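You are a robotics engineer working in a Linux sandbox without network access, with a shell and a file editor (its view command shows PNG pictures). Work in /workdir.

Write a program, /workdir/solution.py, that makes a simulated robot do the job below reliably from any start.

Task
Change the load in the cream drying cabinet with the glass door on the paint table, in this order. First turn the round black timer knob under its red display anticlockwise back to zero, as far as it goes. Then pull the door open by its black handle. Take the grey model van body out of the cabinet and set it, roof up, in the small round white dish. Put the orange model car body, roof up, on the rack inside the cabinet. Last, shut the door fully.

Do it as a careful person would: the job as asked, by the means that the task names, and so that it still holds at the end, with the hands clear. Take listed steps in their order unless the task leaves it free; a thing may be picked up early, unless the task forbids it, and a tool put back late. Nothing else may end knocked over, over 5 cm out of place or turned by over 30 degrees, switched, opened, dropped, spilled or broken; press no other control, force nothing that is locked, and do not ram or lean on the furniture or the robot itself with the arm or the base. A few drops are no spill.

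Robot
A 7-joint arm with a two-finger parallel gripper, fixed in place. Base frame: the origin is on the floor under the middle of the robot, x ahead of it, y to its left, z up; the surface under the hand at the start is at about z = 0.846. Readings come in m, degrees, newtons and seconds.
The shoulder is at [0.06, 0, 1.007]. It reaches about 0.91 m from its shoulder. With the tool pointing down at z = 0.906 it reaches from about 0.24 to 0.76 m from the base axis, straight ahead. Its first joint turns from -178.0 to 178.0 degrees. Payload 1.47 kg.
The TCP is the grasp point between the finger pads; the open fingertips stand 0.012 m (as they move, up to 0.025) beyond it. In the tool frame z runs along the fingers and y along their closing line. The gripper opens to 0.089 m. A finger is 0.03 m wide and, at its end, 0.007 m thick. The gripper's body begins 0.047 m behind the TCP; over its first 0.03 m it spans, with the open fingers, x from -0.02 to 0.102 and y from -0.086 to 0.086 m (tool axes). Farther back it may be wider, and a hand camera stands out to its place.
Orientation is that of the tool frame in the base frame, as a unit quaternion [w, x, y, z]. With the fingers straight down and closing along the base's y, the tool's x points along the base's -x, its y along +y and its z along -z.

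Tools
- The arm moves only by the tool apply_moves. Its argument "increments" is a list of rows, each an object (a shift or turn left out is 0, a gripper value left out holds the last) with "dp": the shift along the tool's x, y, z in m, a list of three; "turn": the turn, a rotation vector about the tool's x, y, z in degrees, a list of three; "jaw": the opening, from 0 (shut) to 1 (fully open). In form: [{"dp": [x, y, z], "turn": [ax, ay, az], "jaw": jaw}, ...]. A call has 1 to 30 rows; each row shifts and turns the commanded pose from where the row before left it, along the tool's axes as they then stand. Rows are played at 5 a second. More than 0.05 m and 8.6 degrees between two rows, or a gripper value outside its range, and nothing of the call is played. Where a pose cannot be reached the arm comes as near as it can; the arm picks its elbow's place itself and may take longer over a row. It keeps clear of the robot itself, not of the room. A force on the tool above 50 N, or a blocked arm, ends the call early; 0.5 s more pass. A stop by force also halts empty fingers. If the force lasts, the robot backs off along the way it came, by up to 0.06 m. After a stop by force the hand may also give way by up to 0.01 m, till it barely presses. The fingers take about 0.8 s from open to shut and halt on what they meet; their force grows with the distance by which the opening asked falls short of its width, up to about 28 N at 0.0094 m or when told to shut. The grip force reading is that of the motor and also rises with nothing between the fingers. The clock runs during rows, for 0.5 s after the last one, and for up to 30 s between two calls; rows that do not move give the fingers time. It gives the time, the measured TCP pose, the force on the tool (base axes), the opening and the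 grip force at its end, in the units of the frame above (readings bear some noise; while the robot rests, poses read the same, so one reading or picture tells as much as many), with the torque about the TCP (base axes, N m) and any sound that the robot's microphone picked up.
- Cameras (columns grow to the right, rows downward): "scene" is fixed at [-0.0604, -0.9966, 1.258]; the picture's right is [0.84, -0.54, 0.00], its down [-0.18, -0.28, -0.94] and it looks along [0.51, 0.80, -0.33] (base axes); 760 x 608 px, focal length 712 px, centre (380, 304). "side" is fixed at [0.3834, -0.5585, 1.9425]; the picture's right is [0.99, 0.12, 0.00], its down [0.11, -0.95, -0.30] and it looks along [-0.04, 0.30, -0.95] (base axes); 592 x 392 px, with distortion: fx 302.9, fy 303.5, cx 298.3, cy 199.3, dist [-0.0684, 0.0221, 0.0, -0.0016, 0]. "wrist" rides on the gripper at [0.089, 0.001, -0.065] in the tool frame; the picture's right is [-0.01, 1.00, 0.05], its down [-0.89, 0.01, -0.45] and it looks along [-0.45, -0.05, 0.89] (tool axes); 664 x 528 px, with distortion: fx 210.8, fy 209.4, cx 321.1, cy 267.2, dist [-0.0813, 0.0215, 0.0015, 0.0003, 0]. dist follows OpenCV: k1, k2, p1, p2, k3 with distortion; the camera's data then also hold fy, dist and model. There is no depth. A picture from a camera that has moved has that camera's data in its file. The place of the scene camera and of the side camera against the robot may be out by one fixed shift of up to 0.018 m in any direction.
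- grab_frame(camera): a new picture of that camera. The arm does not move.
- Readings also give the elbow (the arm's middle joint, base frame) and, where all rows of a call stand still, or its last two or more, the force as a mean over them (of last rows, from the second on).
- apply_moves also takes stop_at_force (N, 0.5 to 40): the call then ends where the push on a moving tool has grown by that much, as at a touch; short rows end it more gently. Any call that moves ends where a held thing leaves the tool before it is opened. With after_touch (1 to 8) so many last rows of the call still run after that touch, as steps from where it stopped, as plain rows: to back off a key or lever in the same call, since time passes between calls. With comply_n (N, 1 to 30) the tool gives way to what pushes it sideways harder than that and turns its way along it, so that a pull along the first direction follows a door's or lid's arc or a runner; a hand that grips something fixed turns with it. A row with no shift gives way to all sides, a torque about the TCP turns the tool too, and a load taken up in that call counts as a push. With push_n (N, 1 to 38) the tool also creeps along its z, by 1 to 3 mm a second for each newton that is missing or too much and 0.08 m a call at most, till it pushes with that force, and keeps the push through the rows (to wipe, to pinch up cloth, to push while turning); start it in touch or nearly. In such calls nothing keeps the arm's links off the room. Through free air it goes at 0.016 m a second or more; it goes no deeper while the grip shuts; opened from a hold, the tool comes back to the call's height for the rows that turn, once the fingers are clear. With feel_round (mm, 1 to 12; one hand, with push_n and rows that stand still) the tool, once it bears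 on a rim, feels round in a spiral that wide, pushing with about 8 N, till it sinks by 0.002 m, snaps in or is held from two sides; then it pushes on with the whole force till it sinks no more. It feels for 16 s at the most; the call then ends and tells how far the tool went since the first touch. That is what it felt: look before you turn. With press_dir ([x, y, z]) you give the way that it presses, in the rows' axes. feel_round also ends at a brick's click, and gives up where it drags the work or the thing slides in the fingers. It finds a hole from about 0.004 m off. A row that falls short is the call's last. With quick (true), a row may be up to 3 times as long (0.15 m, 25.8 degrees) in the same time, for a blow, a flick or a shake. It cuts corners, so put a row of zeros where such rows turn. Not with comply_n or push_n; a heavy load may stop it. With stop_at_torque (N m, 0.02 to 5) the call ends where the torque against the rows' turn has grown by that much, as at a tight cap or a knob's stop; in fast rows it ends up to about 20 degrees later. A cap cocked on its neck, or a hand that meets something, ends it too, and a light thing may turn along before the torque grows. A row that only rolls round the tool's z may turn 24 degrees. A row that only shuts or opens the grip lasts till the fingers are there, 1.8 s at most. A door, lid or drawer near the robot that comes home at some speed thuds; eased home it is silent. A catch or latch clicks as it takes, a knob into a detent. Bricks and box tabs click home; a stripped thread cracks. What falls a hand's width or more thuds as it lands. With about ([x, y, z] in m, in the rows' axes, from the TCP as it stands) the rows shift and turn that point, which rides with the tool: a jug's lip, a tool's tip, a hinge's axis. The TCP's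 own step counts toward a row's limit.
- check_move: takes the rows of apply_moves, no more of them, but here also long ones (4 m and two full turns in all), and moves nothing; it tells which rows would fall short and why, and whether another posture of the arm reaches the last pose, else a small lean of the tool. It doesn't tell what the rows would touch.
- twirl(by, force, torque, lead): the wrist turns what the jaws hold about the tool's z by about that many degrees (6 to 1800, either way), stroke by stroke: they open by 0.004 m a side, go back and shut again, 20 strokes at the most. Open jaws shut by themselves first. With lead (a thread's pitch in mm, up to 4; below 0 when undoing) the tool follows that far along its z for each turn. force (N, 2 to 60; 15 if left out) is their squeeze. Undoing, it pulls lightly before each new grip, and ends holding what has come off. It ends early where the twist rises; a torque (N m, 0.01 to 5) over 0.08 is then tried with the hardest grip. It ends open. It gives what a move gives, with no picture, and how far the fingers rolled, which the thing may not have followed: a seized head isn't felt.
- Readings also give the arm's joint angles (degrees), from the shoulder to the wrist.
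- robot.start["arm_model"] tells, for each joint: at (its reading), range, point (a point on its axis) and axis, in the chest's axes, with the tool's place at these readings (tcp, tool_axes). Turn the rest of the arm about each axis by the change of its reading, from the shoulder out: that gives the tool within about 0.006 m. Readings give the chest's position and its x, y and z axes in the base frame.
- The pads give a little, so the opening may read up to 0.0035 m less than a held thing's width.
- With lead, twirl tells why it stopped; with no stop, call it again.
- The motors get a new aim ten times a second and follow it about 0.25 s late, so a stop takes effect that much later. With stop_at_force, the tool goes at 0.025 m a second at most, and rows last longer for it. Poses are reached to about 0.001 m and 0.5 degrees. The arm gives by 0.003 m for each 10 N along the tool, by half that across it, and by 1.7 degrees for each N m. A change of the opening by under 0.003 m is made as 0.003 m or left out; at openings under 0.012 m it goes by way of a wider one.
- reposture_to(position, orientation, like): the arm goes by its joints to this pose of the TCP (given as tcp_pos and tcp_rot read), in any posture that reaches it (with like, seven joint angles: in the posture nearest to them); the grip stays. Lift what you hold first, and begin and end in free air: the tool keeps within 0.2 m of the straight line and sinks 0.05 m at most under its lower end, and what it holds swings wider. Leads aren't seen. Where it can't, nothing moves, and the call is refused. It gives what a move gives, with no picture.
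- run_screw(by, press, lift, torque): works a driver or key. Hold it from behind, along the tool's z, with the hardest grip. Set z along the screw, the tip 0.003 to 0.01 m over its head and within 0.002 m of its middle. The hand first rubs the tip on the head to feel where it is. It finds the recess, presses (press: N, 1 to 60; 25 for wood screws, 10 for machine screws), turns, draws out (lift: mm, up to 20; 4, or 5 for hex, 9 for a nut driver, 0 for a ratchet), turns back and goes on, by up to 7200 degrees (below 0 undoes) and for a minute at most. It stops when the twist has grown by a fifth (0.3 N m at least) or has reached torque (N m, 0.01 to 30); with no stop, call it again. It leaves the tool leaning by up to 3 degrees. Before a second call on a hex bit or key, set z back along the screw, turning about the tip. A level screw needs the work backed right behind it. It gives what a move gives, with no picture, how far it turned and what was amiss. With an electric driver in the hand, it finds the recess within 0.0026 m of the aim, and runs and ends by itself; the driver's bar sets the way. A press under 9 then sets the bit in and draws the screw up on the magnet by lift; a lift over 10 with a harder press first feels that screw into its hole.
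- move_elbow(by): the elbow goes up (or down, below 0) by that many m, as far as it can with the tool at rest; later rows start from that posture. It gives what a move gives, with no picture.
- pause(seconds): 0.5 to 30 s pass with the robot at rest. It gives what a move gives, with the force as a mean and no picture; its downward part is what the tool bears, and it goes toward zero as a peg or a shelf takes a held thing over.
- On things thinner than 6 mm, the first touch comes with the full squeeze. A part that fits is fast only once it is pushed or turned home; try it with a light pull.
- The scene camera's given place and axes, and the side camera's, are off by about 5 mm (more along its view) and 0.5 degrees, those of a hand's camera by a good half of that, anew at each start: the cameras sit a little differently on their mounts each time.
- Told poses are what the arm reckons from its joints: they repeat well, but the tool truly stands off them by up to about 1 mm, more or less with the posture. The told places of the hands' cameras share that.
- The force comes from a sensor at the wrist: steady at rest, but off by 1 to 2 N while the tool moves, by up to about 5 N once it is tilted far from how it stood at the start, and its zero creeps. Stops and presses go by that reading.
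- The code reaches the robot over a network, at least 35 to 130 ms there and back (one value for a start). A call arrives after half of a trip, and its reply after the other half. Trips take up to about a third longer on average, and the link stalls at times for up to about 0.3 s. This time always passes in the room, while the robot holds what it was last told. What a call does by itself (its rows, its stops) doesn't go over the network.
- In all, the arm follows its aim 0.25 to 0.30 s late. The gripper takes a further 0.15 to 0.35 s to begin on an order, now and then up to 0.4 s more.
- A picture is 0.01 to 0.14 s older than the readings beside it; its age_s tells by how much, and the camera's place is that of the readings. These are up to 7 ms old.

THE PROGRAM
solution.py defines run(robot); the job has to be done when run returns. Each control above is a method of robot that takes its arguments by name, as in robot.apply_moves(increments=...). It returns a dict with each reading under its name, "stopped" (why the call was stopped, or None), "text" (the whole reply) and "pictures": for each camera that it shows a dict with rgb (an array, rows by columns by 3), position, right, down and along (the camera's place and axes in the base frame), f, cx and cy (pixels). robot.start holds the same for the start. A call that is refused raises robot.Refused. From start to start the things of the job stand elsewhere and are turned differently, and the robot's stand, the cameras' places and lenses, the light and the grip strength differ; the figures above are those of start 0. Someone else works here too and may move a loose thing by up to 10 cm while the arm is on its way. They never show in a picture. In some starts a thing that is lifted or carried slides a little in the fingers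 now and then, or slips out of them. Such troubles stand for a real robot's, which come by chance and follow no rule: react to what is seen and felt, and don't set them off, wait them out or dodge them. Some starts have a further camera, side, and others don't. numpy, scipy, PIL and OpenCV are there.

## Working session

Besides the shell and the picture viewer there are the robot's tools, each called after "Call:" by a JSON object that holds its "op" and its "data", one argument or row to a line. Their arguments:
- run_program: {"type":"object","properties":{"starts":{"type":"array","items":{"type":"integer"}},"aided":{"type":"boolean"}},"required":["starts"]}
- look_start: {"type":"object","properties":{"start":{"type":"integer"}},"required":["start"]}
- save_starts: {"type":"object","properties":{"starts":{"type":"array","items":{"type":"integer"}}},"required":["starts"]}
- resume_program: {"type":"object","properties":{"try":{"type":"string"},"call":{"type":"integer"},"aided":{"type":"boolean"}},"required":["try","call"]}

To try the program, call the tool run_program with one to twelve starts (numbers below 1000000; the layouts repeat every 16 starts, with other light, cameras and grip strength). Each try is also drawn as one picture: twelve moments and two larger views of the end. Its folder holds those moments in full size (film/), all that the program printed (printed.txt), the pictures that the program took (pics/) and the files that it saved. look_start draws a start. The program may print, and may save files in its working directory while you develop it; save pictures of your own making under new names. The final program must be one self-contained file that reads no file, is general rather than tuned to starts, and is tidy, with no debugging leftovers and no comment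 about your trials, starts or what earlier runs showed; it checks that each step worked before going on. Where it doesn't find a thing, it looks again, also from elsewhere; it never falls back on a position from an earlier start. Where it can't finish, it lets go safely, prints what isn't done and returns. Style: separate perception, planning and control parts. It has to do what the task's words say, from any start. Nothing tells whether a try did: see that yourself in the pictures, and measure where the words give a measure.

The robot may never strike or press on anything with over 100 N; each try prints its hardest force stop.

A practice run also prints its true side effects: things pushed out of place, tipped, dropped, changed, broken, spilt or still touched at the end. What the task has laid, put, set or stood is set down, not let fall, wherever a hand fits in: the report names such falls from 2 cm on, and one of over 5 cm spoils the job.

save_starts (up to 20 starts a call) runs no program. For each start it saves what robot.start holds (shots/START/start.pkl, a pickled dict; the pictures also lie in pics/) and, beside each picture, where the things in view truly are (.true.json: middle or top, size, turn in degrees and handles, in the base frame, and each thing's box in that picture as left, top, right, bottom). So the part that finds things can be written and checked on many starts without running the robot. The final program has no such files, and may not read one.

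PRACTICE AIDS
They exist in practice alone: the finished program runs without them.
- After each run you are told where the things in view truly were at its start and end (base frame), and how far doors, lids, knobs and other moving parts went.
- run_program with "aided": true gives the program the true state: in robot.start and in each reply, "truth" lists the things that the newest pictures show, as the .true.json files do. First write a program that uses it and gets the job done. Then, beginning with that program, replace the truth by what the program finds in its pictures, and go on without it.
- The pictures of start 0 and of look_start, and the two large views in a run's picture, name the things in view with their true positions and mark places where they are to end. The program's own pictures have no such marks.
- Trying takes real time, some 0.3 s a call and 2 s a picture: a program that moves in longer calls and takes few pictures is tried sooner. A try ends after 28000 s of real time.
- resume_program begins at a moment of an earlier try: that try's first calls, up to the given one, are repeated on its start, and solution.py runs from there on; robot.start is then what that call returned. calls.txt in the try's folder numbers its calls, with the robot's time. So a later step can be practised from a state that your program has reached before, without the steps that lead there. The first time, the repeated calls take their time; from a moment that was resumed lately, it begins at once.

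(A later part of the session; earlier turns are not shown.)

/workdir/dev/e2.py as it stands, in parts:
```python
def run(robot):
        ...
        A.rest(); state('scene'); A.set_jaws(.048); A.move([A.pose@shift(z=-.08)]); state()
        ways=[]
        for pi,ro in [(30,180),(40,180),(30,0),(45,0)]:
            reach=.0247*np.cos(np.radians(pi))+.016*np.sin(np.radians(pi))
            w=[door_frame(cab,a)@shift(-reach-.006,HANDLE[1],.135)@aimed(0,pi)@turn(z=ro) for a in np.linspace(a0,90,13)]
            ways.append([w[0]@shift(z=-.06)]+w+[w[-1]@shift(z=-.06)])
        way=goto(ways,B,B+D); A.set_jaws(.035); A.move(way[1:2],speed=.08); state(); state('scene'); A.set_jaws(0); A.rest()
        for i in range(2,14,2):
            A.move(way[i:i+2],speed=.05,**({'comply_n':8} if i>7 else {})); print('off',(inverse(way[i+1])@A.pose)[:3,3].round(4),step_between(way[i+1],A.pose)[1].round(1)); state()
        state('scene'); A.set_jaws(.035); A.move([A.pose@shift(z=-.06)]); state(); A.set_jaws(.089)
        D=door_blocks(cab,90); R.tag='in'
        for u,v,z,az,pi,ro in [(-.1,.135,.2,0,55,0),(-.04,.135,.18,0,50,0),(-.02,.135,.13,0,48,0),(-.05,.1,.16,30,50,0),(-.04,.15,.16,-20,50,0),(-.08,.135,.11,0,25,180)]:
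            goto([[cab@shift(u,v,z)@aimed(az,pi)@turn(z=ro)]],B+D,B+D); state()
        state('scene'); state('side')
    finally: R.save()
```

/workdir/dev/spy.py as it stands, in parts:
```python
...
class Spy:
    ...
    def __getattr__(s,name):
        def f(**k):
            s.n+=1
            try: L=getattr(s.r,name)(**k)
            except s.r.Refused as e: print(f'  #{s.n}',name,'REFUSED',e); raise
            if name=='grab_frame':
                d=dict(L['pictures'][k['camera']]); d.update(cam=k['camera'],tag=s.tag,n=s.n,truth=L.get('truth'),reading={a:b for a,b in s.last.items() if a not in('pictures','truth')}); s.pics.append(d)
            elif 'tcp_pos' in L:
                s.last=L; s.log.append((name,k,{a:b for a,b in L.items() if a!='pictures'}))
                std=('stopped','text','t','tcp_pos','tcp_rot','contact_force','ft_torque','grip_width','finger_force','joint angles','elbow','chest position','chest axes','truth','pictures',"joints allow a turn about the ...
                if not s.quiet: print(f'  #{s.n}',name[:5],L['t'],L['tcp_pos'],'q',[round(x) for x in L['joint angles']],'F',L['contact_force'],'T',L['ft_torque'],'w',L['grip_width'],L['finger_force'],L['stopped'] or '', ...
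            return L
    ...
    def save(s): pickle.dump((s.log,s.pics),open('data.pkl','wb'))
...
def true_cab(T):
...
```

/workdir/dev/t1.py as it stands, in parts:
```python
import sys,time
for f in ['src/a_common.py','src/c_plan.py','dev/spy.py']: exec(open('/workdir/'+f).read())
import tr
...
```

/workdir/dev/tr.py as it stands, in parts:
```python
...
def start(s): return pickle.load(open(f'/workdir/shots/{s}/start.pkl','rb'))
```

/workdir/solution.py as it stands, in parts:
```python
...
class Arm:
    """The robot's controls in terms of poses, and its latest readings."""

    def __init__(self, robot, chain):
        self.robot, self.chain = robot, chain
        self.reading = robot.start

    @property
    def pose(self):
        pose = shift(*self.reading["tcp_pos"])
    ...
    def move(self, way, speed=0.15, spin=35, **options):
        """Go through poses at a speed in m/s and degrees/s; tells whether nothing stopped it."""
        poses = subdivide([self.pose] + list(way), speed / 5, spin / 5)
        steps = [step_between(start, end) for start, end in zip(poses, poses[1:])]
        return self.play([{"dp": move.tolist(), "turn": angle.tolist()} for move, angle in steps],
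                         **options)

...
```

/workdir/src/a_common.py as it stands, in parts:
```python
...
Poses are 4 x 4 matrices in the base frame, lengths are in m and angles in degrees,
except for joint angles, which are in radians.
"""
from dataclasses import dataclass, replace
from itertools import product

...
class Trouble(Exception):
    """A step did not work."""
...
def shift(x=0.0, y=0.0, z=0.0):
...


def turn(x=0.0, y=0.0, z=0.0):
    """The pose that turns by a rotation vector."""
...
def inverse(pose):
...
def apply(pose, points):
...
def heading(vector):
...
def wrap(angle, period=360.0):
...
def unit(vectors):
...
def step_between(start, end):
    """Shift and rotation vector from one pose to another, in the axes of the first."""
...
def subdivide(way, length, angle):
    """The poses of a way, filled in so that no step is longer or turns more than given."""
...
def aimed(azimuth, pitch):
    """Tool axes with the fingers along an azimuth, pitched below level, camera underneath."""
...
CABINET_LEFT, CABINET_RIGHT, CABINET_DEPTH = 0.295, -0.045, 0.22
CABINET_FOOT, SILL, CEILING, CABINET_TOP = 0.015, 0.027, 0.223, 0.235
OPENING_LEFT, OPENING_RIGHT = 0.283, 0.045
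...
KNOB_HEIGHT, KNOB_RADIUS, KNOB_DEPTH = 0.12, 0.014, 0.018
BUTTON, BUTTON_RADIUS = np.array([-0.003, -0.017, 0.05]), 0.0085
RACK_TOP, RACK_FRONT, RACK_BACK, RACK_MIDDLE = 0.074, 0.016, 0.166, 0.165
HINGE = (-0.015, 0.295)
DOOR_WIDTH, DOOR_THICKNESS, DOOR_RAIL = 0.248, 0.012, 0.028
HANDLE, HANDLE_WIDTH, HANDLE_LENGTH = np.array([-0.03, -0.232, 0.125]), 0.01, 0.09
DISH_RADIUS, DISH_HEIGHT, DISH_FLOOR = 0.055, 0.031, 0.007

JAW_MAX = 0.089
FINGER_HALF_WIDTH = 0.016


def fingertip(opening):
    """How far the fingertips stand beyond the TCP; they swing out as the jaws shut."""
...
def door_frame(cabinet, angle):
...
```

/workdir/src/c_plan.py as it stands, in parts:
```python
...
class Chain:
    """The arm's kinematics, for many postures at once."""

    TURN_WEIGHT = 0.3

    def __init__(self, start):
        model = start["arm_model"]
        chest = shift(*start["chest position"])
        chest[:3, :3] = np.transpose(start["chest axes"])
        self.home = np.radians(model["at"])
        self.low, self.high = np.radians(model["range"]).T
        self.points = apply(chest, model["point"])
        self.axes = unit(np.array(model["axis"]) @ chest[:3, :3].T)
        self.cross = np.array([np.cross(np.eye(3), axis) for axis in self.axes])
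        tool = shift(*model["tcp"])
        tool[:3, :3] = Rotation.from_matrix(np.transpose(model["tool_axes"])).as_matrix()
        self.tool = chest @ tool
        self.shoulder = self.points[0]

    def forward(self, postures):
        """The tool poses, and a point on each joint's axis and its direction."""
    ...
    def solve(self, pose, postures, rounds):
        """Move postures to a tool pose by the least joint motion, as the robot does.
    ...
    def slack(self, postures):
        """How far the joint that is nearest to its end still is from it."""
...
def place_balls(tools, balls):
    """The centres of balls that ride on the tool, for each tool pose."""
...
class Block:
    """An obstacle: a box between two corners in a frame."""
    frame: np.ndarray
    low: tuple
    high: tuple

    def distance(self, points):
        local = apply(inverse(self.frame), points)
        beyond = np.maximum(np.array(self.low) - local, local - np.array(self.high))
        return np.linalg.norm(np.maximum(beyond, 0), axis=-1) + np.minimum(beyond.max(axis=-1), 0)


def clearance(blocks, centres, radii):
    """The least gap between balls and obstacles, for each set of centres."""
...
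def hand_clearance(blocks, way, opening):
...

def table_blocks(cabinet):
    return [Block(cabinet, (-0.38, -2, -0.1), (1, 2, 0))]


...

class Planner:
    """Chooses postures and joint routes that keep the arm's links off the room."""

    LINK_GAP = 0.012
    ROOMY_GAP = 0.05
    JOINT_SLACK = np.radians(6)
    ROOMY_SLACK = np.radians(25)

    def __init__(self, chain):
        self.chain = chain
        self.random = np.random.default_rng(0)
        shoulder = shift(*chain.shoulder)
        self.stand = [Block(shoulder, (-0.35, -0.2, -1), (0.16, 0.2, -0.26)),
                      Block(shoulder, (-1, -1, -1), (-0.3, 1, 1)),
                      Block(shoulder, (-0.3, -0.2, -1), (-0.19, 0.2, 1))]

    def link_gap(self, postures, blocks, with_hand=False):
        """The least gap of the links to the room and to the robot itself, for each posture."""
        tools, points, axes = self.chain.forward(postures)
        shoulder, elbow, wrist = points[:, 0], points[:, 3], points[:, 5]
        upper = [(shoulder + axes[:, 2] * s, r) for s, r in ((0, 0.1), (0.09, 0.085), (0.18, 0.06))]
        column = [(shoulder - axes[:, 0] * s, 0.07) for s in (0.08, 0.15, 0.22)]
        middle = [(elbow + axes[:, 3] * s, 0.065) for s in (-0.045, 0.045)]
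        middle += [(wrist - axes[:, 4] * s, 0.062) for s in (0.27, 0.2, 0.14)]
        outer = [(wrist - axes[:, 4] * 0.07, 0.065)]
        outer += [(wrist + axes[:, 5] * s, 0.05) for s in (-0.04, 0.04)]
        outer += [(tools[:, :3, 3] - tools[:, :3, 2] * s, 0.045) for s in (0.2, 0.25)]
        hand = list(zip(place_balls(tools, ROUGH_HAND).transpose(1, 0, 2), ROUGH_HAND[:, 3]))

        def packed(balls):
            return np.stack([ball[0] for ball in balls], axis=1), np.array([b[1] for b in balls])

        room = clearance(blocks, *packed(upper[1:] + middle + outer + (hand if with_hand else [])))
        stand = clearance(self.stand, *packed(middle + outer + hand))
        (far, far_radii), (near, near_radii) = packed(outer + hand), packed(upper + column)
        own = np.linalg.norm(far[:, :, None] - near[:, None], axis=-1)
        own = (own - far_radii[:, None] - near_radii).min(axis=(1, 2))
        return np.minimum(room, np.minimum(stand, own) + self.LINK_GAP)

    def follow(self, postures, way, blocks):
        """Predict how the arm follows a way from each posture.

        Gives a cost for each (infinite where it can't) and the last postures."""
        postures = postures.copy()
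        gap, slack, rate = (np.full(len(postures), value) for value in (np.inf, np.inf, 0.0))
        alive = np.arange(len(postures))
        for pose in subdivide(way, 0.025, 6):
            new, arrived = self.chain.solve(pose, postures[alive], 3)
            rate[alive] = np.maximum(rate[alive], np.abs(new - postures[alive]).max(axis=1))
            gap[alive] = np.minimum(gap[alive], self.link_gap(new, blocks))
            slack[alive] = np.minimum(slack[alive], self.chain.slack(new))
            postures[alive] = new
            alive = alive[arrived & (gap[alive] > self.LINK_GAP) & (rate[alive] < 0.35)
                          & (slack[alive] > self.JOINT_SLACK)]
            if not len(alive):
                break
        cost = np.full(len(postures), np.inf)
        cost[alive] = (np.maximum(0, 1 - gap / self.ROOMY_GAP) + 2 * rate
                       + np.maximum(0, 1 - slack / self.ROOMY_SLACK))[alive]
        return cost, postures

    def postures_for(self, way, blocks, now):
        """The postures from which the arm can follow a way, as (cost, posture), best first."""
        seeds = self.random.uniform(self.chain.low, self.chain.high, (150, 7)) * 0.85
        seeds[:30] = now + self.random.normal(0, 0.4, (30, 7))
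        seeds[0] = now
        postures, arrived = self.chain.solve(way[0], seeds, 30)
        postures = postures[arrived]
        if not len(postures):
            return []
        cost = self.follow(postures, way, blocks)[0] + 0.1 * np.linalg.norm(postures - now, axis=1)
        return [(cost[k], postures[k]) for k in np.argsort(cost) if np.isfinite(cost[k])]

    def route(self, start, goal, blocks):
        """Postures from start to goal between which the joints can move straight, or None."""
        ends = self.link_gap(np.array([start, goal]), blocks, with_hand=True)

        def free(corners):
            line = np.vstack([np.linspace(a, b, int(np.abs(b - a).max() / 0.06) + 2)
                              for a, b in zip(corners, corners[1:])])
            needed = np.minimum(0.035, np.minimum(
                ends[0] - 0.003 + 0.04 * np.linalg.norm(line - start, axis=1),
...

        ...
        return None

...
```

View /workdir/view/a.png

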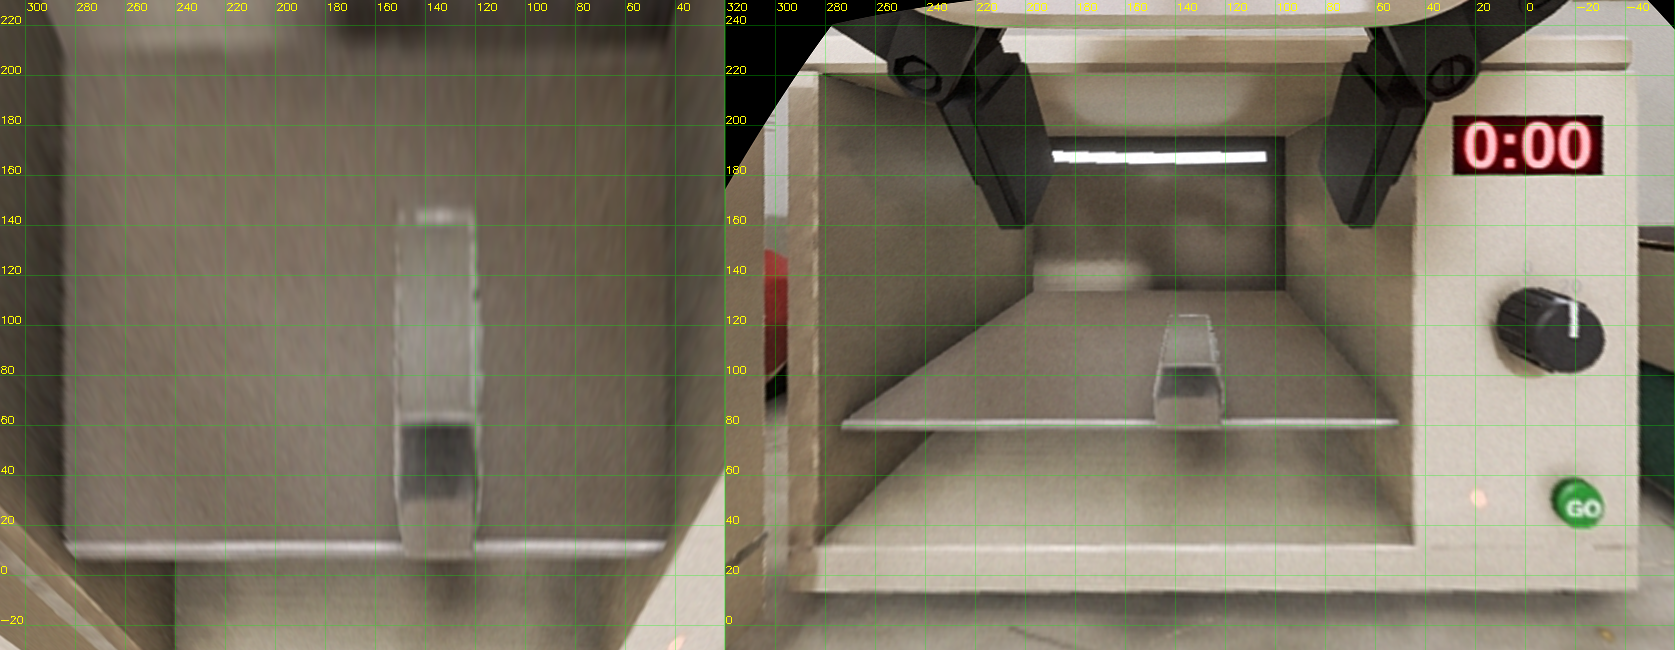

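```bash
cd /workdir; python3 - <<'E'
import re
a=open('src/a_common.py').read()
a=a.replace("0.074, 0.016, 0.166, 0.165","0.074, 0.01, 0.208, 0.165").replace("0.015, 0.027, 0.223, 0.235","0.015, 0.028, 0.222, 0.235")
a=a.replace('''JAW_MAX = 0.089
FINGER_HALF_WIDTH = 0.016
''','''JAW_MAX, JAW_TRAVEL = 0.089, 0.048
FINGER_HALF_WIDTH = 0.016


@dataclass(frozen=True)
class Shell:
    """A model body.  Its frame is at its middle, x towards its nose and z towards its roof."""
    name: str
    size: tuple


VAN = Shell("van", (0.073, 0.03, 0.028))
CAR = Shell("car", (0.08, 0.029, 0.019))
''')
open('src/a_common.py','w').write(a)
c=open('src/c_plan.py').read()
c=c.replace('''    """An obstacle: a box between two corners in a frame."""
    frame: np.ndarray
    low: tuple
    high: tuple

    def distance(self, points):
        local = apply(inverse(self.frame), points)
''','''    """An obstacle: a box between two corners in a frame, or that box swept round the z axis."""
    frame: np.ndarray
    low: tuple
    high: tuple
    swept: bool = False

    def distance(self, points):
        local = (points - self.frame[:3, 3]) @ self.frame[:3, :3]
        if self.swept:
            local[..., 0] = np.hypot(local[..., 0], local[..., 1])
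''')
i=c.index('def table_blocks'); j=c.index('class Planner')
c=c[:i]+'''class Scene:
    """What is known of the work place, and the obstacles that follow from it."""

    def __init__(self, cabinet):
        self.cabinet = cabinet
        self.door = 0.0
        self.dish = None
        self.shells = {}

    def local(self, pose):
        return (inverse(self.cabinet) @ pose)[:3, 3]

    def moved(self, pose, back=0.0, up=0.0):
        """A pose drawn back from the cabinet and raised."""
        return shift(*self.cabinet[:3, :3] @ (-back, 0, up)) @ pose

    def inside(self, pose):
        x, y, z = self.local(pose)
        return x > 0 and OPENING_RIGHT < y < OPENING_LEFT and z < CEILING

    def supports(self):
        """The surfaces that the shells rest on."""
        blocks = [Block(self.cabinet, (-0.36, -2, -0.1), (1, 2, 0)),
                  Block(self.cabinet, (RACK_FRONT, 0, 0), (1, CABINET_LEFT, RACK_TOP))]
        if self.dish is not None:
            blocks.append(Block(self.dish, (-1, -1, 0), (DISH_RADIUS, 1, DISH_FLOOR), swept=True))
        return blocks

    def things(self, without=()):
        """The other obstacles.  Beside the cabinet and at the table's ends stands other gear."""
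        right, left = CABINET_RIGHT, CABINET_LEFT
        boxes = [((0, -2, 0), (1, -0.1, 0.16)), ((0, left, 0), (1, 2, 0.26)),
                 ((-0.22, -2, 0), (1, -0.36, 0.16)), ((-0.35, -2, 0), (1, -0.55, 0.35)),
                 ((-0.35, 0.45, 0), (1, 2, 0.03)), ((-0.35, 0.62, 0), (1, 2, 0.14)),
                 ((-0.35, 0.8, 0), (1, 2, 0.7)), ((0.2, -2, 0), (1, 2, 2)),
                 ((0, right, 0), (1, OPENING_RIGHT, CABINET_TOP)),
                 ((0, OPENING_LEFT, 0), (1, left, CABINET_TOP)),
                 ((0, right, CEILING), (1, left, CABINET_TOP)), ((0, right, 0), (1, left, SILL)),
                 (BUTTON - BUTTON_RADIUS, BUTTON + BUTTON_RADIUS)]
        if "knob" not in without:
            boxes.append(((-KNOB_DEPTH, -KNOB_RADIUS, KNOB_HEIGHT - KNOB_RADIUS),
                          (0, KNOB_RADIUS, KNOB_HEIGHT + KNOB_RADIUS)))
        blocks = [Block(self.cabinet, low, high) for low, high in boxes]
        if "door" not in without:
            blocks += self.door_blocks(self.door)
        if self.dish is not None:
            blocks.append(Block(self.dish, (DISH_RADIUS - 0.008, -1, 0),
                                (DISH_RADIUS, 1, DISH_HEIGHT), swept=True))
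        for shell, pose in self.shells.items():
            if shell not in without:
                blocks.append(Block(pose, -np.array(shell.size) / 2, np.array(shell.size) / 2))
        return blocks

    def door_blocks(self, angle):
        door = door_frame(self.cabinet, angle)
        half = np.array([HANDLE_WIDTH, HANDLE_WIDTH, HANDLE_LENGTH]) / 2
        return [Block(door, (0, -DOOR_WIDTH, SILL), (DOOR_THICKNESS, 0, CEILING)),
                Block(door, HANDLE - half, (HANDLE + half) * (0, 1, 1))]

    def blocks(self, without=()):
        return self.supports() + self.things(without)


@dataclass
class Option:
    """One way to do a step: the tool's poses, beginning in free air, and what the links avoid."""
    cost: float
    way: list
    blocks: list
    details: object = None


@dataclass
class Approach:
    """How to get to the beginning of a way: a new posture, if one is needed, then tool poses."""
    cost: float
    posture: np.ndarray
    way: list


'''+c[j:]
c=c.replace('''    ROOMY_SLACK = np.radians(25)
''','''    ROOMY_SLACK = np.radians(25)
    TRAVEL_GAP = 0.025
    PERCH_HEIGHT = 0.31
    REPOSTURE_COST = 0.4
''')
c=c.replace('''        self.points = apply(chest''','''        self.high[[3, 5]] = np.minimum(self.high[[3, 5]], self.FOLD_LIMIT)
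        self.points = apply(chest''').replace('''    TURN_WEIGHT = 0.3
''','''    TURN_WEIGHT = 0.3
    FOLD_LIMIT = np.radians(162)  # beyond this the elbow or the wrist folds onto the arm
''')
c=c.replace('''        alive = np.arange(len(postures))
''','''        alive = np.arange(len(postures))
        least_gap, least_slack = self.LINK_GAP, self.JOINT_SLACK
        if present:
            least_gap = min(least_gap, self.link_gap(postures, blocks)[0] - 0.002)
            least_slack = min(least_slack, self.chain.slack(postures)[0] - 0.02)
''').replace("def follow(self, postures, way, blocks):","def follow(self, postures, way, blocks, present=False):").replace("(gap[alive] > self.LINK_GAP)","(gap[alive] > least_gap)").replace("(slack[alive] > self.JOINT_SLACK)","(slack[alive] > least_slack)")
c=c.replace('''Gives a cost for each (infinite where it can't) and the last postures."""''','''Gives a cost for each (infinite where it can't) and the last postures.
        From the present posture it may go on as long as things get no tighter."""''')
c=c.replace('''    def route(self''','''    def clear_ways(self, scene, ways):
        """Those ways between two poses on which the hand keeps its distance."""
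        blocks = scene.blocks()
        ends = [hand_clearance(blocks, [ways[0][k]], JAW_TRAVEL) for k in (0, -1)]
        needed = min(self.TRAVEL_GAP, min(ends) - 0.002)
        return (way for way in ways if hand_clearance(blocks, way, JAW_TRAVEL) > needed)

    def links(self, scene, start, goal):
        """Ways of the tool from one pose to another: straight, or drawn back and raised."""
        ways = [[start, goal]]
        for back, height in product((0, 0.06), (0.12, 0.2, self.PERCH_HEIGHT)):
            out, down = ([pose, scene.moved(pose, back),
                          scene.moved(pose, back, max(0, height - scene.local(pose)[2]))]
                         for pose in (start, goal))
            ways.append(out + down[::-1])
        return self.clear_ways(scene, ways)

    def ascents(self, scene, pose):
        """Ways of the tool up to a perch above everything, where the arm can change posture."""
        lowest = hand_clearance([Block(scene.cabinet, (-2, -2, -1), (2, 2, 0))], [pose], JAW_TRAVEL)
        rise = max(0.0, self.PERCH_HEIGHT - lowest)
        return self.clear_ways(scene, [[pose, scene.moved(pose, back), scene.moved(pose, back, rise)]
                                       for back in (0, 0.05, 0.1, -0.05)])

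    def approach(self, scene, pose, posture, option):
        """The best Approach to an option from the arm's present pose and posture, or None."""
        blocks, found = scene.blocks(), []
        for link in islice(self.links(scene, pose, option.way[0]), 2):
            cost, there = self.follow(posture[None], link, blocks, present=True)
            if np.isfinite(cost[0]):
                rest = self.follow(there, option.way, option.blocks)[0][0]
                found.append(Approach(max(0.5 * cost[0], rest), None, link[1:]))
                break
        if not found or found[0].cost > self.REPOSTURE_COST + 0.3:
            for ascent in islice(self.ascents(scene, option.way[0]), 1):
                found += [Approach(cost + self.REPOSTURE_COST, perched, ascent[::-1]) for cost, perched
                          in self.postures_for(ascent[::-1], blocks, option, posture)[:1]]
        return min((a for a in found if np.isfinite(a.cost)), key=lambda a: a.cost, default=None)

    def choose(self, scene, pose, posture, options):
        """The option that is best in all, with its Approach, or None."""
        best, best_cost = None, np.inf
        for tried, option in enumerate(sorted(options, key=lambda option: option.cost)[:80]):
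            if best_cost < option.cost + 0.45 + 0.06 * tried:
                break
            approach = self.approach(scene, pose, posture, option)
            if approach and option.cost + approach.cost < best_cost:
                best, best_cost = (option, approach), option.cost + approach.cost
        return best

    def route(self''')
i=c.index('    def postures_for'); j=c.index('    def clear_ways')
c=c[:i]+'''    def postures_for(self, descent, blocks, option, now):
        """The postures from which the arm can come down and do an option, cheapest first."""
        seeds = self.random.uniform(self.chain.low, self.chain.high, (150, 7)) * 0.85
        seeds[:30] = now + self.random.normal(0, 0.4, (30, 7))
        postures, arrived = self.chain.solve(descent[0], seeds, 25)
        postures = there = postures[arrived]
        cost = np.maximum(0, 1 - self.chain.slack(postures) / self.ROOMY_SLACK)
        for weight, way, avoided in ((0.5, descent, blocks), (1.0, option.way, option.blocks)):
            if not len(postures):
                return []
            more, there = self.follow(there, way, avoided)
            able = np.isfinite(more)
            postures, there, cost = postures[able], there[able], np.maximum(cost, weight * more)[able]
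        cost += 0.05 * np.linalg.norm(postures - now, axis=1)
        return [(cost[k], postures[k]) for k in np.argsort(cost)]

'''+c[j:]
c=c.replace("needed = np.minimum(0.035, np.minimum(","needed = np.minimum(self.ROOMY_GAP, np.minimum(")
c=c.replace("np.minimum(room, np.minimum(stand, own) + self.LINK_GAP)","np.minimum(room, 2 * np.minimum(stand, own) + self.LINK_GAP)")
open('src/c_plan.py','w').write(c)
a=open('src/a_common.py').read().replace("from itertools import product","from itertools import islice, product"); open('src/a_common.py','w').write(a)
E
cat > src/d_steps.py <<'E'
def crampedness(gap, roomy=0.015):
    return max(0.0, 1 - gap / roomy)


def pad_reach(width, tilt):
    """How far the pads reach beyond the TCP in a direction tilted from the tool's axis."""
    tilt = np.radians(tilt)
    return fingertip(width) * np.cos(tilt) + FINGER_HALF_WIDTH * abs(np.sin(tilt))


def look_options(scene, lens, eyes, target):
    """Poses that put the hand camera at one of the eyes, the target in the free part of its view."""
    blocks, options = scene.blocks(), []
    for (rank, eye), roll, lean in product(enumerate(eyes), range(0, 360, 45), (12, 28)):
        sight = unit(target - eye)
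        pose = (shift(*eye) @ aimed(heading(sight), np.degrees(np.arcsin(-sight[2])))
                @ turn(z=roll) @ turn(y=lean) @ shift(*-lens))
        if hand_clearance(blocks, [pose], JAW_TRAVEL) > 0.035:
            options.append(Option(0.2 * rank + 0.4 * (1 + pose[2, 2]), [pose], blocks))
    return options


def knob_options(scene, stroke):
    """Ways to pinch the knob and turn it back, the hand leaning away from the door."""
    options = []
    beside = scene.door_blocks(scene.door) + [Block(scene.cabinet, (-1, -1, -1), (1, 1, 0.02))]
    for roll, tilt in product(range(0, 360, 15), (-25, -15, 0, 15, 25)):
        hold = shift(-0.003 - pad_reach(2 * KNOB_RADIUS, tilt), 0,
                     fingertip(2 * KNOB_RADIUS) * np.sin(np.radians(tilt))) @ aimed(0, tilt)
        way = [scene.cabinet @ shift(z=KNOB_HEIGHT) @ turn(x=roll - angle) @ hold
               for angle in np.linspace(0, stroke, 9)]
        way = [way[0] @ shift(z=-0.07)] + way + [way[-1] @ shift(z=-0.07)]
        gap = hand_clearance(beside, way, JAW_TRAVEL)
        if gap > 0.008 and hand_clearance(scene.blocks(["knob"]), way, JAW_TRAVEL) > 0.002:
            cost = 2 * crampedness(gap, 0.025) + abs(tilt) / 100
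            options.append(Option(cost, way, scene.blocks()))
    return options


def door_options(scene, goal):
    """Ways to take the handle and swing the door from where it is to an angle."""
    options, others = [], scene.blocks(["door"])
    angles = np.linspace(scene.door, goal, int(abs(goal - scene.door) / 8) + 2)
    for (pitch, roll), height in product(((30, 0), (45, 0), (58, 0), (25, 180), (38, 180)),
                                         (HANDLE[2] + 0.008,)):
        hold = (shift(-0.007 - pad_reach(HANDLE_WIDTH, pitch), HANDLE[1], height)
                @ aimed(0, pitch) @ turn(z=roll))
        way = [door_frame(scene.cabinet, angle) @ hold for angle in angles]
        off = [door_frame(scene.cabinet, angle) @ shift(-0.055, 0, 0.01) @ hold
               for angle in (scene.door, goal)]
        way = off[:1] + way + off[1:]
        gap = hand_clearance(others, way, HANDLE_WIDTH + 0.025)
        if gap > 0.005:
            options.append(Option(abs(pitch - 35) / 100, way, others, goal))
    return options


@dataclass
class Grip:
    """A way to hold a shell."""
    cost: float
    pick: np.ndarray  # the tool's pose as the jaws shut
    held: np.ndarray  # the tool's pose in the shell's frame once they have
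    width: float
    opening: float


@dataclass
class Transfer:
    """A shell's move: the tool's ways to it, with it and away from it."""
    grip: Grip
    target: np.ndarray
    way_in: list
    carry: list
    way_out: list


def pinch(width, pitch, offset):
    """The tool's pose against a shell's foot, the pads' lowest corner just above the support."""
    slant = np.radians(pitch)
    ahead = fingertip(width) * np.cos(slant) - FINGER_HALF_WIDTH * np.cos(slant) * np.sin(slant)
    return shift(-offset - ahead, 0, 0.004 + pad_reach(width, 90 - pitch)) @ aimed(0, pitch)


def foot(shell, pose):
    """The level frame under a shell's middle, x along its length."""
    height = np.abs(pose[2, :3]) @ shell.size
    return shift(*pose[:3, 3] - (0, 0, height / 2)) @ turn(z=heading(pose[:, 0]))


def flank_grips(shell, pose):
    """Grips across a shell.  A skewed one turns it square to the jaws as they shut."""
    base = foot(shell, pose)
    width = np.abs(base[:3, 1] @ pose[:3, :3]) @ shell.size
    for end, skew, pitch, offset in product((0, 180), (0, -18, 18, -34, 34),
                                            (22, 30, 38, 44, 49, 54, 65, 90),
                                            (0, 0.009, 0.017, 0.025)):
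        hold = pinch(width, pitch, offset)
        pick = base @ turn(z=end) @ shift(-offset) @ turn(z=skew) @ shift(offset) @ hold
        yield Grip(20 * offset + abs(skew) / 20, pick, inverse(pose) @ base @ turn(z=end) @ hold,
                   width, width + 0.018 + abs(skew) * 0.0006)


def end_grips(shell, pose):
    """Grips from nose to tail, with which a shell can be rolled over."""
    for side, pitch in product((-90, 90), (52, 60, 142, 150)):
        pick = foot(shell, pose) @ turn(z=side) @ pinch(shell.size[0], pitch, 0)
        yield Grip(0.0, pick, inverse(pose) @ pick, shell.size[0], JAW_MAX)


def way_from(scene, tool, resting):
    """The tool's way from a resting shell into free air: up, or out through the doorway."""
    if not scene.inside(resting):
        return [tool, scene.moved(tool, up=0.012), scene.moved(tool, up=0.05)]
    depth = scene.local(resting)[0]
    return [tool] + [scene.moved(tool, back, 0.007) for back in (0, 0.055, depth + 0.07)]


def way_cost(scene, shell, way, opening):
    """How cramped a way is for the hand; infinite where it would touch something."""
    gap = hand_clearance(scene.things([shell]), way[:2], opening)
    if gap > 0.003:
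        gap = hand_clearance(scene.things([shell]), way, opening)
    if gap <= 0.003 or hand_clearance(scene.supports(), way, opening) < 0.002:
        return np.inf
    return 1.5 * crampedness(gap, 0.012)


def carry_way(scene, shell, grip, start, goal):
    """A low way between two poses on which the hand and its load touch nothing, or None."""
    blocks = scene.blocks([shell])
    corners = np.array(list(product((-0.5, 0, 0.5), (-0.5, 0.5), (-0.5, 0.5)))) * shell.size
    load = np.c_[apply(inverse(grip.held), corners), np.zeros(len(corners))]
    lowest = min(start[2, 3], goal[2, 3])
    for rise, back in product((0, 0.04), (0, 0.04, 0.09)):
        way = [start] + [scene.moved(pose, back, lowest + rise - pose[2, 3])
                         for pose in (start, goal)] + [goal]
        tools = np.array(subdivide(way, 0.01, 5))
        if min(clearance(blocks, place_balls(tools, load), 0).min(),
               hand_clearance(blocks, way, grip.width)) > 0.01:
            return way
    return None


def transfer_options(scene, shell, grips, targets):
    """Ways to move a shell from where it is to one of the targets, given as (cost, pose)."""
    pose, pairs, options = scene.shells[shell], [], []
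    for grip in sorted(grips, key=lambda grip: grip.cost):
        if len(pairs) > 150 or (len(pairs) > 20 and grip.cost > 0.8):
            break
        leave = way_from(scene, grip.pick, pose)
        cost = grip.cost + way_cost(scene, shell, leave, grip.opening)
        for extra, target in targets if np.isfinite(cost) else []:
            arrive = way_from(scene, target @ grip.held, target)
            swing = np.linalg.norm(step_between(grip.pick, arrive[0])[1])
            total = cost + extra + swing / 400 + way_cost(
                scene, shell, arrive, min(grip.width + 0.016, JAW_MAX))
            if np.isfinite(total):
                pairs.append((total, grip, target, leave, arrive))
    for cost, grip, target, leave, arrive in sorted(pairs, key=lambda pair: pair[0])[:60]:
        across = carry_way(scene, shell, grip, leave[-1], arrive[-1])
        if across:
            carry = leave[1:] + across[1:-1] + arrive[:0:-1]
            options.append(Option(cost, leave[::-1] + carry + arrive, scene.blocks([shell]),
                                  Transfer(grip, target, leave[::-1], carry, arrive)))
    return options


def resting(shell, frame, x, y, z, yaw, roll=0):
    """The pose of a shell that rests at a place in a frame, rolled onto one of its faces."""
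    lie = turn(z=yaw) @ turn(x=roll)
    return frame @ shift(x, y, z + np.abs(lie[2, :3]) @ shell.size / 2) @ lie


def dish_targets(scene, shell):
    return [(0.0, resting(shell, scene.dish, 0, 0, DISH_FLOOR, yaw)) for yaw in range(0, 360, 20)]


def rack_targets(scene, shell, depths):
    return [(0.15 * rank, resting(shell, scene.cabinet, depth, RACK_MIDDLE - 0.01, RACK_TOP, yaw))
            for (rank, depth), yaw in product(enumerate(depths), (0, 180))]


def table_targets(scene, shell, roll=0, yaws=(0, 180, 45, 225, -45, 135)):
    """Free places in front of the doorway."""
    poses = [resting(shell, scene.cabinet, x, y, 0, yaw, roll)
             for x, y, yaw in product((-0.12, -0.2), (0.14, 0.04, -0.06), yaws)]
    return [(0.0, pose) for pose in poses
            if clearance(scene.things([shell]), pose[None, :3, 3], 0.06) > 0]


E
cat > src/e_ctrl.py <<'E'
# =============================================================================
# Control
# =============================================================================

class Arm:
    """The robot's controls in terms of poses, and its latest readings."""

    def __init__(self, robot, chain):
        self.robot, self.chain = robot, chain
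        self.reading = robot.start
        self.aim = self.pose  # the commanded pose, from which the next rows count

    @property
    def pose(self):
        pose = shift(*self.reading["tcp_pos"])
        pose[:3, :3] = Rotation.from_quat(np.roll(self.reading["tcp_rot"], -1)).as_matrix()
        return pose

    @property
    def posture(self):
        return np.radians(self.reading["joint angles"])

    @property
    def opening(self):
        return self.reading["grip_width"]

    @property
    def force(self):
        return np.array(self.reading.get("mean force", self.reading["contact_force"]))

    def play(self, rows, **options):
        """Play one call's rows; tells whether all of them ran in full."""
        self.reading = self.robot.apply_moves(increments=rows, **options)
        whole = not self.reading["stopped"] and "out of reach" not in self.reading["text"]
        for row in rows:
            self.aim = self.aim @ shift(*row.get("dp", ())) @ turn(*row.get("turn", ()))
        if not whole or "comply_n" in options:
            self.aim = self.pose
        return whole

    def move(self, way, speed=0.15, spin=35, **options):
        """Go through poses at a speed in m/s and degrees/s; tells whether nothing stopped it."""
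        poses = subdivide([self.aim] + list(way), speed / 5, spin / 5)
        steps = [step_between(start, end) for start, end in zip(poses, poses[1:])]
        rows = [{"dp": move.tolist(), "turn": angle.tolist()} for move, angle in steps
                if np.linalg.norm(move) > 1e-6 or np.linalg.norm(angle) > 1e-4]
        return all(self.play(rows[first:first + 30], **options) for first in range(0, len(rows), 30))

    def set_jaws(self, opening):
        self.play([{"jaw": float(np.clip(opening / JAW_MAX, 0, 1))}, {}, {}])

    def holds(self, width):
        return width - 0.007 < self.opening < width + 0.006

    def rest(self):
        self.reading = self.robot.pause(seconds=0.5)

    def take_posture(self, posture, like=None):
        """Go by the joints to a posture; tells whether the robot did."""
        pose = self.chain.forward(posture[None])[0][0]
        try:
            self.reading = self.robot.reposture_to(
                position=pose[:3, 3].tolist(),
                orientation=np.roll(Rotation.from_matrix(pose[:3, :3]).as_quat(), 1).tolist(),
                like=np.degrees(posture if like is None else like).tolist())
        except self.robot.Refused:
            return False
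        self.aim = self.pose if self.reading["stopped"] else pose
        return not self.reading["stopped"]


class Pilot:
    """Brings the empty hand through free air to where a step begins."""

    def __init__(self, arm, planner):
        self.arm, self.planner = arm, planner

    def reach(self, scene, options):
        """Go to the beginning of the best option and give it, or None if none can be done."""
        arm = self.arm
        if abs(arm.opening - JAW_TRAVEL) > 0.004:
            arm.set_jaws(JAW_TRAVEL)
        for _ in range(4):
            choice = self.planner.choose(scene, arm.aim, arm.posture, options)
            if choice is None:
                return None
            option, approach = choice
            if approach.posture is not None and not self.change_posture(scene, option, approach):
                option.cost += 0.3
            elif arm.move(approach.way):
                return option
            else:
                self.withdraw(scene)
        return None

    def change_posture(self, scene, option, approach):
        """Rise to a perch and take the approach's posture; tells whether the way is then open."""
        arm, planner, blocks = self.arm, self.planner, scene.blocks()
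        self.rise(scene)
        legs = planner.route(arm.posture, approach.posture, blocks)
        if legs is None or not all(arm.take_posture(leg) for leg in legs):
            return False
        like = approach.posture
        for _ in range(3):
            cost, there = planner.follow(arm.posture[None], approach.way, blocks)
            if np.isfinite(cost[0] + planner.follow(there, option.way, option.blocks)[0][0]):
                return True
            like = like + approach.posture - arm.posture
            if not arm.take_posture(approach.posture, like):
                break
        return False

    def rise(self, scene):
        """Go up above everything, if the arm's posture allows it."""
        arm = self.arm
        for way in self.planner.ascents(scene, arm.aim):
            if np.isfinite(self.planner.follow(arm.posture[None], way, scene.blocks(), True)[0][0]):
                arm.move(way[1:])
                return

    def withdraw(self, scene):
        """Back the hand out of wherever it has stopped, by the roomiest short way."""
        arm, pose, blocks = self.arm, self.arm.aim, scene.blocks(list(scene.shells))
        depth = scene.local(pose)[0]
        if depth > -0.07:
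            ways = [[scene.moved(pose, up=up), scene.moved(pose, depth + 0.1, up)]
                    for up in (0.004, 0)]
        else:
            ways = [[scene.moved(pose, up=0.05)], [pose @ shift(z=-0.05)],
                    [scene.moved(pose, 0.04, 0.01)]]
        room = [hand_clearance(blocks, subdivide([pose] + way, 0.01, 5)[2:], arm.opening)
                for way in ways]
        arm.move(ways[int(np.argmax(np.minimum(room, 0.01)))], speed=0.06)


E
cat > src/f_job.py <<'E'
# =============================================================================
# The job
# =============================================================================

class Job:
    DOOR_OPEN, DOOR_ENOUGH = 92, 80
    TOUCH = 4.0  # N

    def __init__(self, robot):
        chain = Chain(robot.start)
        self.arm = Arm(robot, chain)
        self.pilot = Pilot(self.arm, Planner(chain))
        self.eyes = Eyes(robot, self.arm.pose)
        self.scene = None

    # ---- looking

    def glance(self):
        """A picture from the hand camera where it is."""
        self.arm.rest()
        return self.eyes.wrist(self.arm.pose)

    def look(self, eyes, target):
        """Pictures (one or none) from one of some places; both are in the cabinet's frame."""
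        cabinet = self.scene.cabinet
        options = look_options(self.scene, self.eyes.lens, apply(cabinet, eyes),
                               apply(cabinet, target))
        return [self.glance()] if self.pilot.reach(self.scene, options) else []

    def look_into_cabinet(self):
        views = []
        for y in (0.08, 0.2):
            views += self.look([(-0.15, y, 0.19), (-0.19, y, 0.2)], (0.08, RACK_MIDDLE, 0.1))
        return views

    def look_at_table(self, x, y, height=0.19):
        """Pictures of a spot on the table from two sides."""
        views = []
        for side in (1, -1):
            eyes = [(x + 0.5 * height * np.cos(a), y + 0.5 * height * np.sin(a), height + rise)
                    for rise in (0, 0.07, 0.16) for a in np.radians([120 * side, 150 * side])]
            views += self.look(eyes, (x, y, 0.01))
        return views

    def locate_cabinet(self):
        self.scene = Scene(self.eyes.guess_cabinet())
        self.scene.door = 25
        views = self.look([(-0.3, 0.1, 0.38)], (0, 0.1, 0.12))
        self.scene.cabinet, self.scene.door = self.eyes.fit_cabinet(views, self.scene.cabinet)
        views += self.look([(-0.27, 0.22, 0.22), (-0.3, 0.2, 0.3)], (0, 0.1, 0.13))
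        views += self.look([(-0.19, -0.07, 0.19), (-0.22, -0.08, 0.25)], (0, 0.05, 0.13))
        self.scene.cabinet, self.scene.door = self.eyes.fit_cabinet(views, self.scene.cabinet)

    def survey(self):
        views = [self.eyes.fixed("scene")]
        for y in (0.1, -0.2):
            views += self.look([(-0.25, y, 0.38), (-0.2, y / 2, 0.42)], (-0.18, y, 0))
        self.scene.dish = self.eyes.find_dish(views, self.scene)
        self.scene.shells[CAR] = self.eyes.find_shell(views, self.scene, CAR)

    def locate_dish(self):
        views = self.look_at_table(*self.scene.local(self.scene.dish)[:2], 0.22)
        self.scene.dish = self.eyes.find_dish(views, self.scene)

    def locate_shell(self, shell):
        last = self.scene.shells.get(shell)
        if last is None or self.scene.inside(last):
            views = self.look_into_cabinet()
        else:
            views = self.look_at_table(*self.scene.local(last)[:2])
        self.scene.shells[shell] = self.eyes.find_shell(views, self.scene, shell)
        return self.scene.shells[shell]

    # ---- the timer

    def zero_timer(self):
        arm = self.arm
        for _ in range(5):
            option = (self.pilot.reach(self.scene, knob_options(self.scene, 70))
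                      or self.pilot.reach(self.scene, knob_options(self.scene, 35)))
            if option is None:
                raise Trouble("the hand can't get at the knob")
            before = self.eyes.knob_angle(self.glance(), self.scene.cabinet)
            at_stop = False
            if arm.move(option.way[1:2], stop_at_force=8):
                arm.set_jaws(0)
                if arm.holds(2 * KNOB_RADIUS):
                    at_stop = self.turn_knob(option.way[1:-1], before)
                arm.set_jaws(JAW_TRAVEL)
            arm.move([arm.aim @ shift(z=-0.07)], speed=0.1)
            after = self.eyes.knob_angle(self.glance(), self.scene.cabinet)
            if at_stop and abs(after) < 6:
                return
        raise Trouble("the knob doesn't come to its stop at zero")

    def turn_knob(self, way, setting):
        """Turn the held knob along a way; tells whether it came to its stop."""
        arm, axis = self.arm, self.scene.cabinet @ shift(z=KNOB_HEIGHT)
        hold = inverse(axis) @ way[0]
        stroke = np.linalg.norm(step_between(way[0], way[-1])[1])
        for _ in range(8):
            done = np.linalg.norm(step_between(way[0], arm.aim)[1])
            near = done > setting - 9
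            goal = stroke if near else min(stroke, setting - 7)
            arc = [axis @ turn(x=-angle) @ hold for angle in np.linspace(done, goal, 6)[1:]]
            whole = arm.move(arc, spin=5 if near else 14, stop_at_torque=0.35 if near else 0.6)
            if not whole and np.linalg.norm(step_between(way[0], arm.pose)[1]) > setting - 2:
                return True
            if whole and goal == stroke:
                break
        return False

    # ---- the door

    def swing_door(self, goals):
        """Take the handle and swing the door to the first of some angles that the arm can do."""
        arm, scene = self.arm, self.scene
        option = next(filter(None, (self.pilot.reach(scene, door_options(scene, goal))
                                    for goal in goals)), None)
        if option is None:
            raise Trouble("the hand can't get at the door's handle")
        expected, scene.door = scene.door, self.eyes.door_angle([self.glance()], scene)
        if abs(scene.door - expected) > 4:
            return
        hold = inverse(door_frame(scene.cabinet, expected)) @ option.way[1]
        off = inverse(option.way[1]) @ option.way[0]
        arm.set_jaws(HANDLE_WIDTH + 0.025)
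        if arm.move([door_frame(scene.cabinet, scene.door) @ hold], stop_at_force=self.TOUCH):
            arm.set_jaws(0)
            if arm.holds(HANDLE_WIDTH + 0.002):
                self.follow_arc(hold, option.details)
            arm.set_jaws(HANDLE_WIDTH + 0.025)
        arm.move([arm.aim @ off], speed=0.08)
        scene.door = self.eyes.door_angle([self.glance()], scene)

    def follow_arc(self, hold, goal):
        """Lead the held handle round the hinge; at zero, ease the door home and press it."""
        arm, scene = self.arm, self.scene

        def arc(start, end):
            angles = np.linspace(start, end, int(abs(end - start) / 3) + 2)[1:]
            return [door_frame(scene.cabinet, angle) @ hold for angle in angles]

        if arm.move(arc(scene.door, max(goal, 3)), speed=0.07, comply_n=8) and goal == 0:
            arm.move(arc(3, -2), speed=0.008, stop_at_force=15)
        hand = apply(inverse(door_frame(scene.cabinet, 0)), arm.pose[:3, 3])
        scene.door = max(0.0, wrap(heading(hold[:, 3]) - heading(hand)))

    def open_door(self):
        for _ in range(6):
            self.swing_door([goal for goal in (self.DOOR_OPEN, 84, 65, 45, 30)
                             if goal > self.scene.door + 3])
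            if self.scene.door > self.DOOR_ENOUGH:
                return
        raise Trouble("the door doesn't open")

    def shut_door(self):
        for _ in range(6):
            self.swing_door([0] + [goal for goal in (25, 45, 65) if goal < self.scene.door - 5])
            if self.scene.door < 1:
                return
        raise Trouble("the door doesn't shut")

    # ---- the shells

    def transfer(self, shell, grips, targets):
        """Try to move a shell to one of the targets; False if there is no way to."""
        scene = self.scene
        option = self.pilot.reach(scene, transfer_options(scene, shell, grips, targets))
        if option is None:
            return False
        if self.pick(shell, option.details) and self.carry(shell, option.details):
            self.set_down(shell, option.details)
        return True

    def pick(self, shell, plan):
        """Take hold of a shell, unless it is no longer where it was seen."""
        arm, scene = self.arm, self.scene
        if abs(arm.opening - plan.grip.opening) > 0.003:
            arm.set_jaws(plan.grip.opening)
        arm.move(plan.way_in[:-2], speed=0.08)
        if (self.eyes.shell_in_place(self.glance(), scene, shell)
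                and arm.move(plan.way_in[-2:], speed=0.025, stop_at_force=self.TOUCH)
                and self.eyes.shell_in_place(self.glance(), scene, shell)):
            arm.set_jaws(0)
            if arm.holds(plan.grip.width):
                return True
            arm.set_jaws(plan.grip.opening)
        self.pilot.withdraw(scene)
        return False

    def carry(self, shell, plan):
        """Bring the held shell over its target; tells whether it is still held there."""
        arm, scene = self.arm, self.scene
        arm.move(plan.carry[:-1], speed=0.08, spin=30)
        self.glance()
        if scene.dish is not None:
            scene.dish = self.eyes.find_dish([], scene)
        if arm.holds(plan.grip.width) and not arm.reading["stopped"]:
            return True
        scene.shells[shell] = arm.pose @ inverse(plan.grip.held)
        arm.set_jaws(JAW_TRAVEL)
        self.pilot.withdraw(scene)
        return False

    def set_down(self, shell, plan):
        arm, scene = self.arm, self.scene
        arm.move(plan.way_out[1:2], speed=0.025, stop_at_force=self.TOUCH)
        arm.move([scene.moved(plan.way_out[0], up=-0.004)], speed=0.005, stop_at_force=3)
        scene.shells[shell] = arm.pose @ inverse(plan.grip.held)
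        arm.set_jaws(plan.grip.width + 0.016)
        arm.move(plan.way_out[1:], speed=0.06)

    def unload_van(self):
        scene = self.scene
        self.locate_dish()
        for _ in range(10):
            pose = self.locate_shell(VAN)
            if np.linalg.norm(pose[:2, 3] - scene.dish[:2, 3]) < 0.02 and pose[2, 2] > 0.98:
                return
            if pose[2, 2] < 0.9:
                raise Trouble("tipped")
            grips = list(flank_grips(VAN, pose))
            if not (self.transfer(VAN, grips, dish_targets(scene, VAN))
                    or self.transfer(VAN, grips, rack_targets(scene, VAN, (0.04,))
                                     if scene.inside(pose) else table_targets(scene, VAN))):
                raise Trouble("the hand can't get at the van")
        raise Trouble("the van doesn't get into the dish")

    def load_car(self):
        scene = self.scene
        for _ in range(10):
            pose = self.locate_shell(CAR)
            if scene.inside(pose) and scene.local(pose)[0] > 0.065 and pose[2, 2] > 0.98:
                return
            if pose[2, 2] < 0.9:
                raise Trouble("tipped")
            grips = list(flank_grips(CAR, pose))
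            if not (self.transfer(CAR, grips, rack_targets(scene, CAR, (0.09, 0.08)))
                    or self.transfer(CAR, grips, rack_targets(scene, CAR, (0.04, 0.033, 0.027)))
                    or self.transfer(CAR, grips, table_targets(scene, CAR))):
                raise Trouble("the hand can't get at the car")
        raise Trouble("the car doesn't get onto the rack")


def run(robot):
    job = Job(robot)
    steps = [("find the cabinet", job.locate_cabinet),
             ("look over the table", job.survey),
             ("turn the timer to zero", job.zero_timer),
             ("open the door", job.open_door),
             ("set the van in the dish", job.unload_van),
             ("put the car on the rack", job.load_car),
             ("shut the door", job.shut_door)]
    for number, (_, step) in enumerate(steps):
        try:
            step()
        except Trouble as trouble:
            print(f"Stopped: {trouble}. Not done: {', '.join(name for name, _ in steps[number:])}.")
            break
    job.pilot.rise(job.scene)
E
cat > dev/truth_eyes.py <<'E'

NAMES={VAN:'primed van body shell',CAR:'wagon body shell'}
class Eyes:
    def __init__(s,robot,pose):
        s.r=robot; s.T=things(robot.start['truth']); s.lens=apply(inverse(pose),robot.start['pictures']['wrist']['position'])
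    def fixed(s,c):
        import sys
        f=sys._getframe(); names=[]
        while f: names.append(f.f_code.co_name); f=f.f_back
        s.r.tag='/'.join(n for n in names[::-1] if n in Job.__dict__ and n not in('glance','look'))
        s.T.update(things(s.r.grab_frame(camera=c)['truth']))
    def wrist(s,pose): return s.fixed('wrist')
    def guess_cabinet(s): return true_cab(s.T)
    def fit_cabinet(s,v,c): return true_cab(s.T),s.T['drying cabinet door']['now']
    def door_angle(s,v,sc): print('door',s.T['drying cabinet door']['now']); return s.T['drying cabinet door']['now']
    def knob_angle(s,v,c): print('knob',s.T['drying cabinet timer']['now']); return s.T['drying cabinet timer']['now']
    def find_dish(s,v,sc): t=s.T['decal dish']; p=shift(*t['centre'][:2],sc.cabinet[2,3]); print('dish',sc.local(p).round(3)); return p
    def find_shell(s,v,sc,sh):
        t=s.T[NAMES[sh]]; p=shift(*t['centre'])@turn(z=t['yaw'])@turn(x=t['tilt']); print(sh.name,sc.local(p).round(3),round(wrap(t['yaw']-heading(sc.cabinet[:,0]))),t['tilt']); return p
    def shell_in_place(s,v,sc,sh): return np.linalg.norm((s.find_shell(v,sc,sh)-sc.shells[sh])[:3,3])<.004
_run=run
_pick=Job.pick
def pick(self,shell,plan):
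    print('PICK',shell.name,'pitch %.0f'%np.degrees(np.arcsin(-plan.grip.pick[2,2])),'gripcost %.2f'%plan.grip.cost,'to',self.scene.local(plan.target).round(3)); return _pick(self,shell,plan)
Job.pick=pick
def run(robot):
    R=Spy(robot,True); t=time.process_time()
    try: _run(R)
    finally: R.save(); print('cpu',round(time.process_time()-t),'pics',len(R.pics))
E
python3 - <<'E'
s=open('/workdir/dev/spy.py').read()
s=s.replace("                if not s.quiet: print(f'  #{s.n}',name[:5]","                if L['stopped'] or 'heard' in L or 'out of reach' in L['text']: print(f'  #{s.n}',(L['stopped'] or '')[:70],L.get('heard',''),'OUT OF REACH'*('out of reach' in L['text']))\n                print(f'  #{s.n}',name[:5]").replace("if 'like' in k else '')","if 'like' in k else '',file=open('calls.log','a'))")
open('/workdir/dev/spy.py','w').write(s)
E
cat src/a_common.py src/c_plan.py src/d_steps.py src/e_ctrl.py src/f_job.py dev/spy.py dev/truth_eyes.py > solution.py
```

```text
(no output)
```

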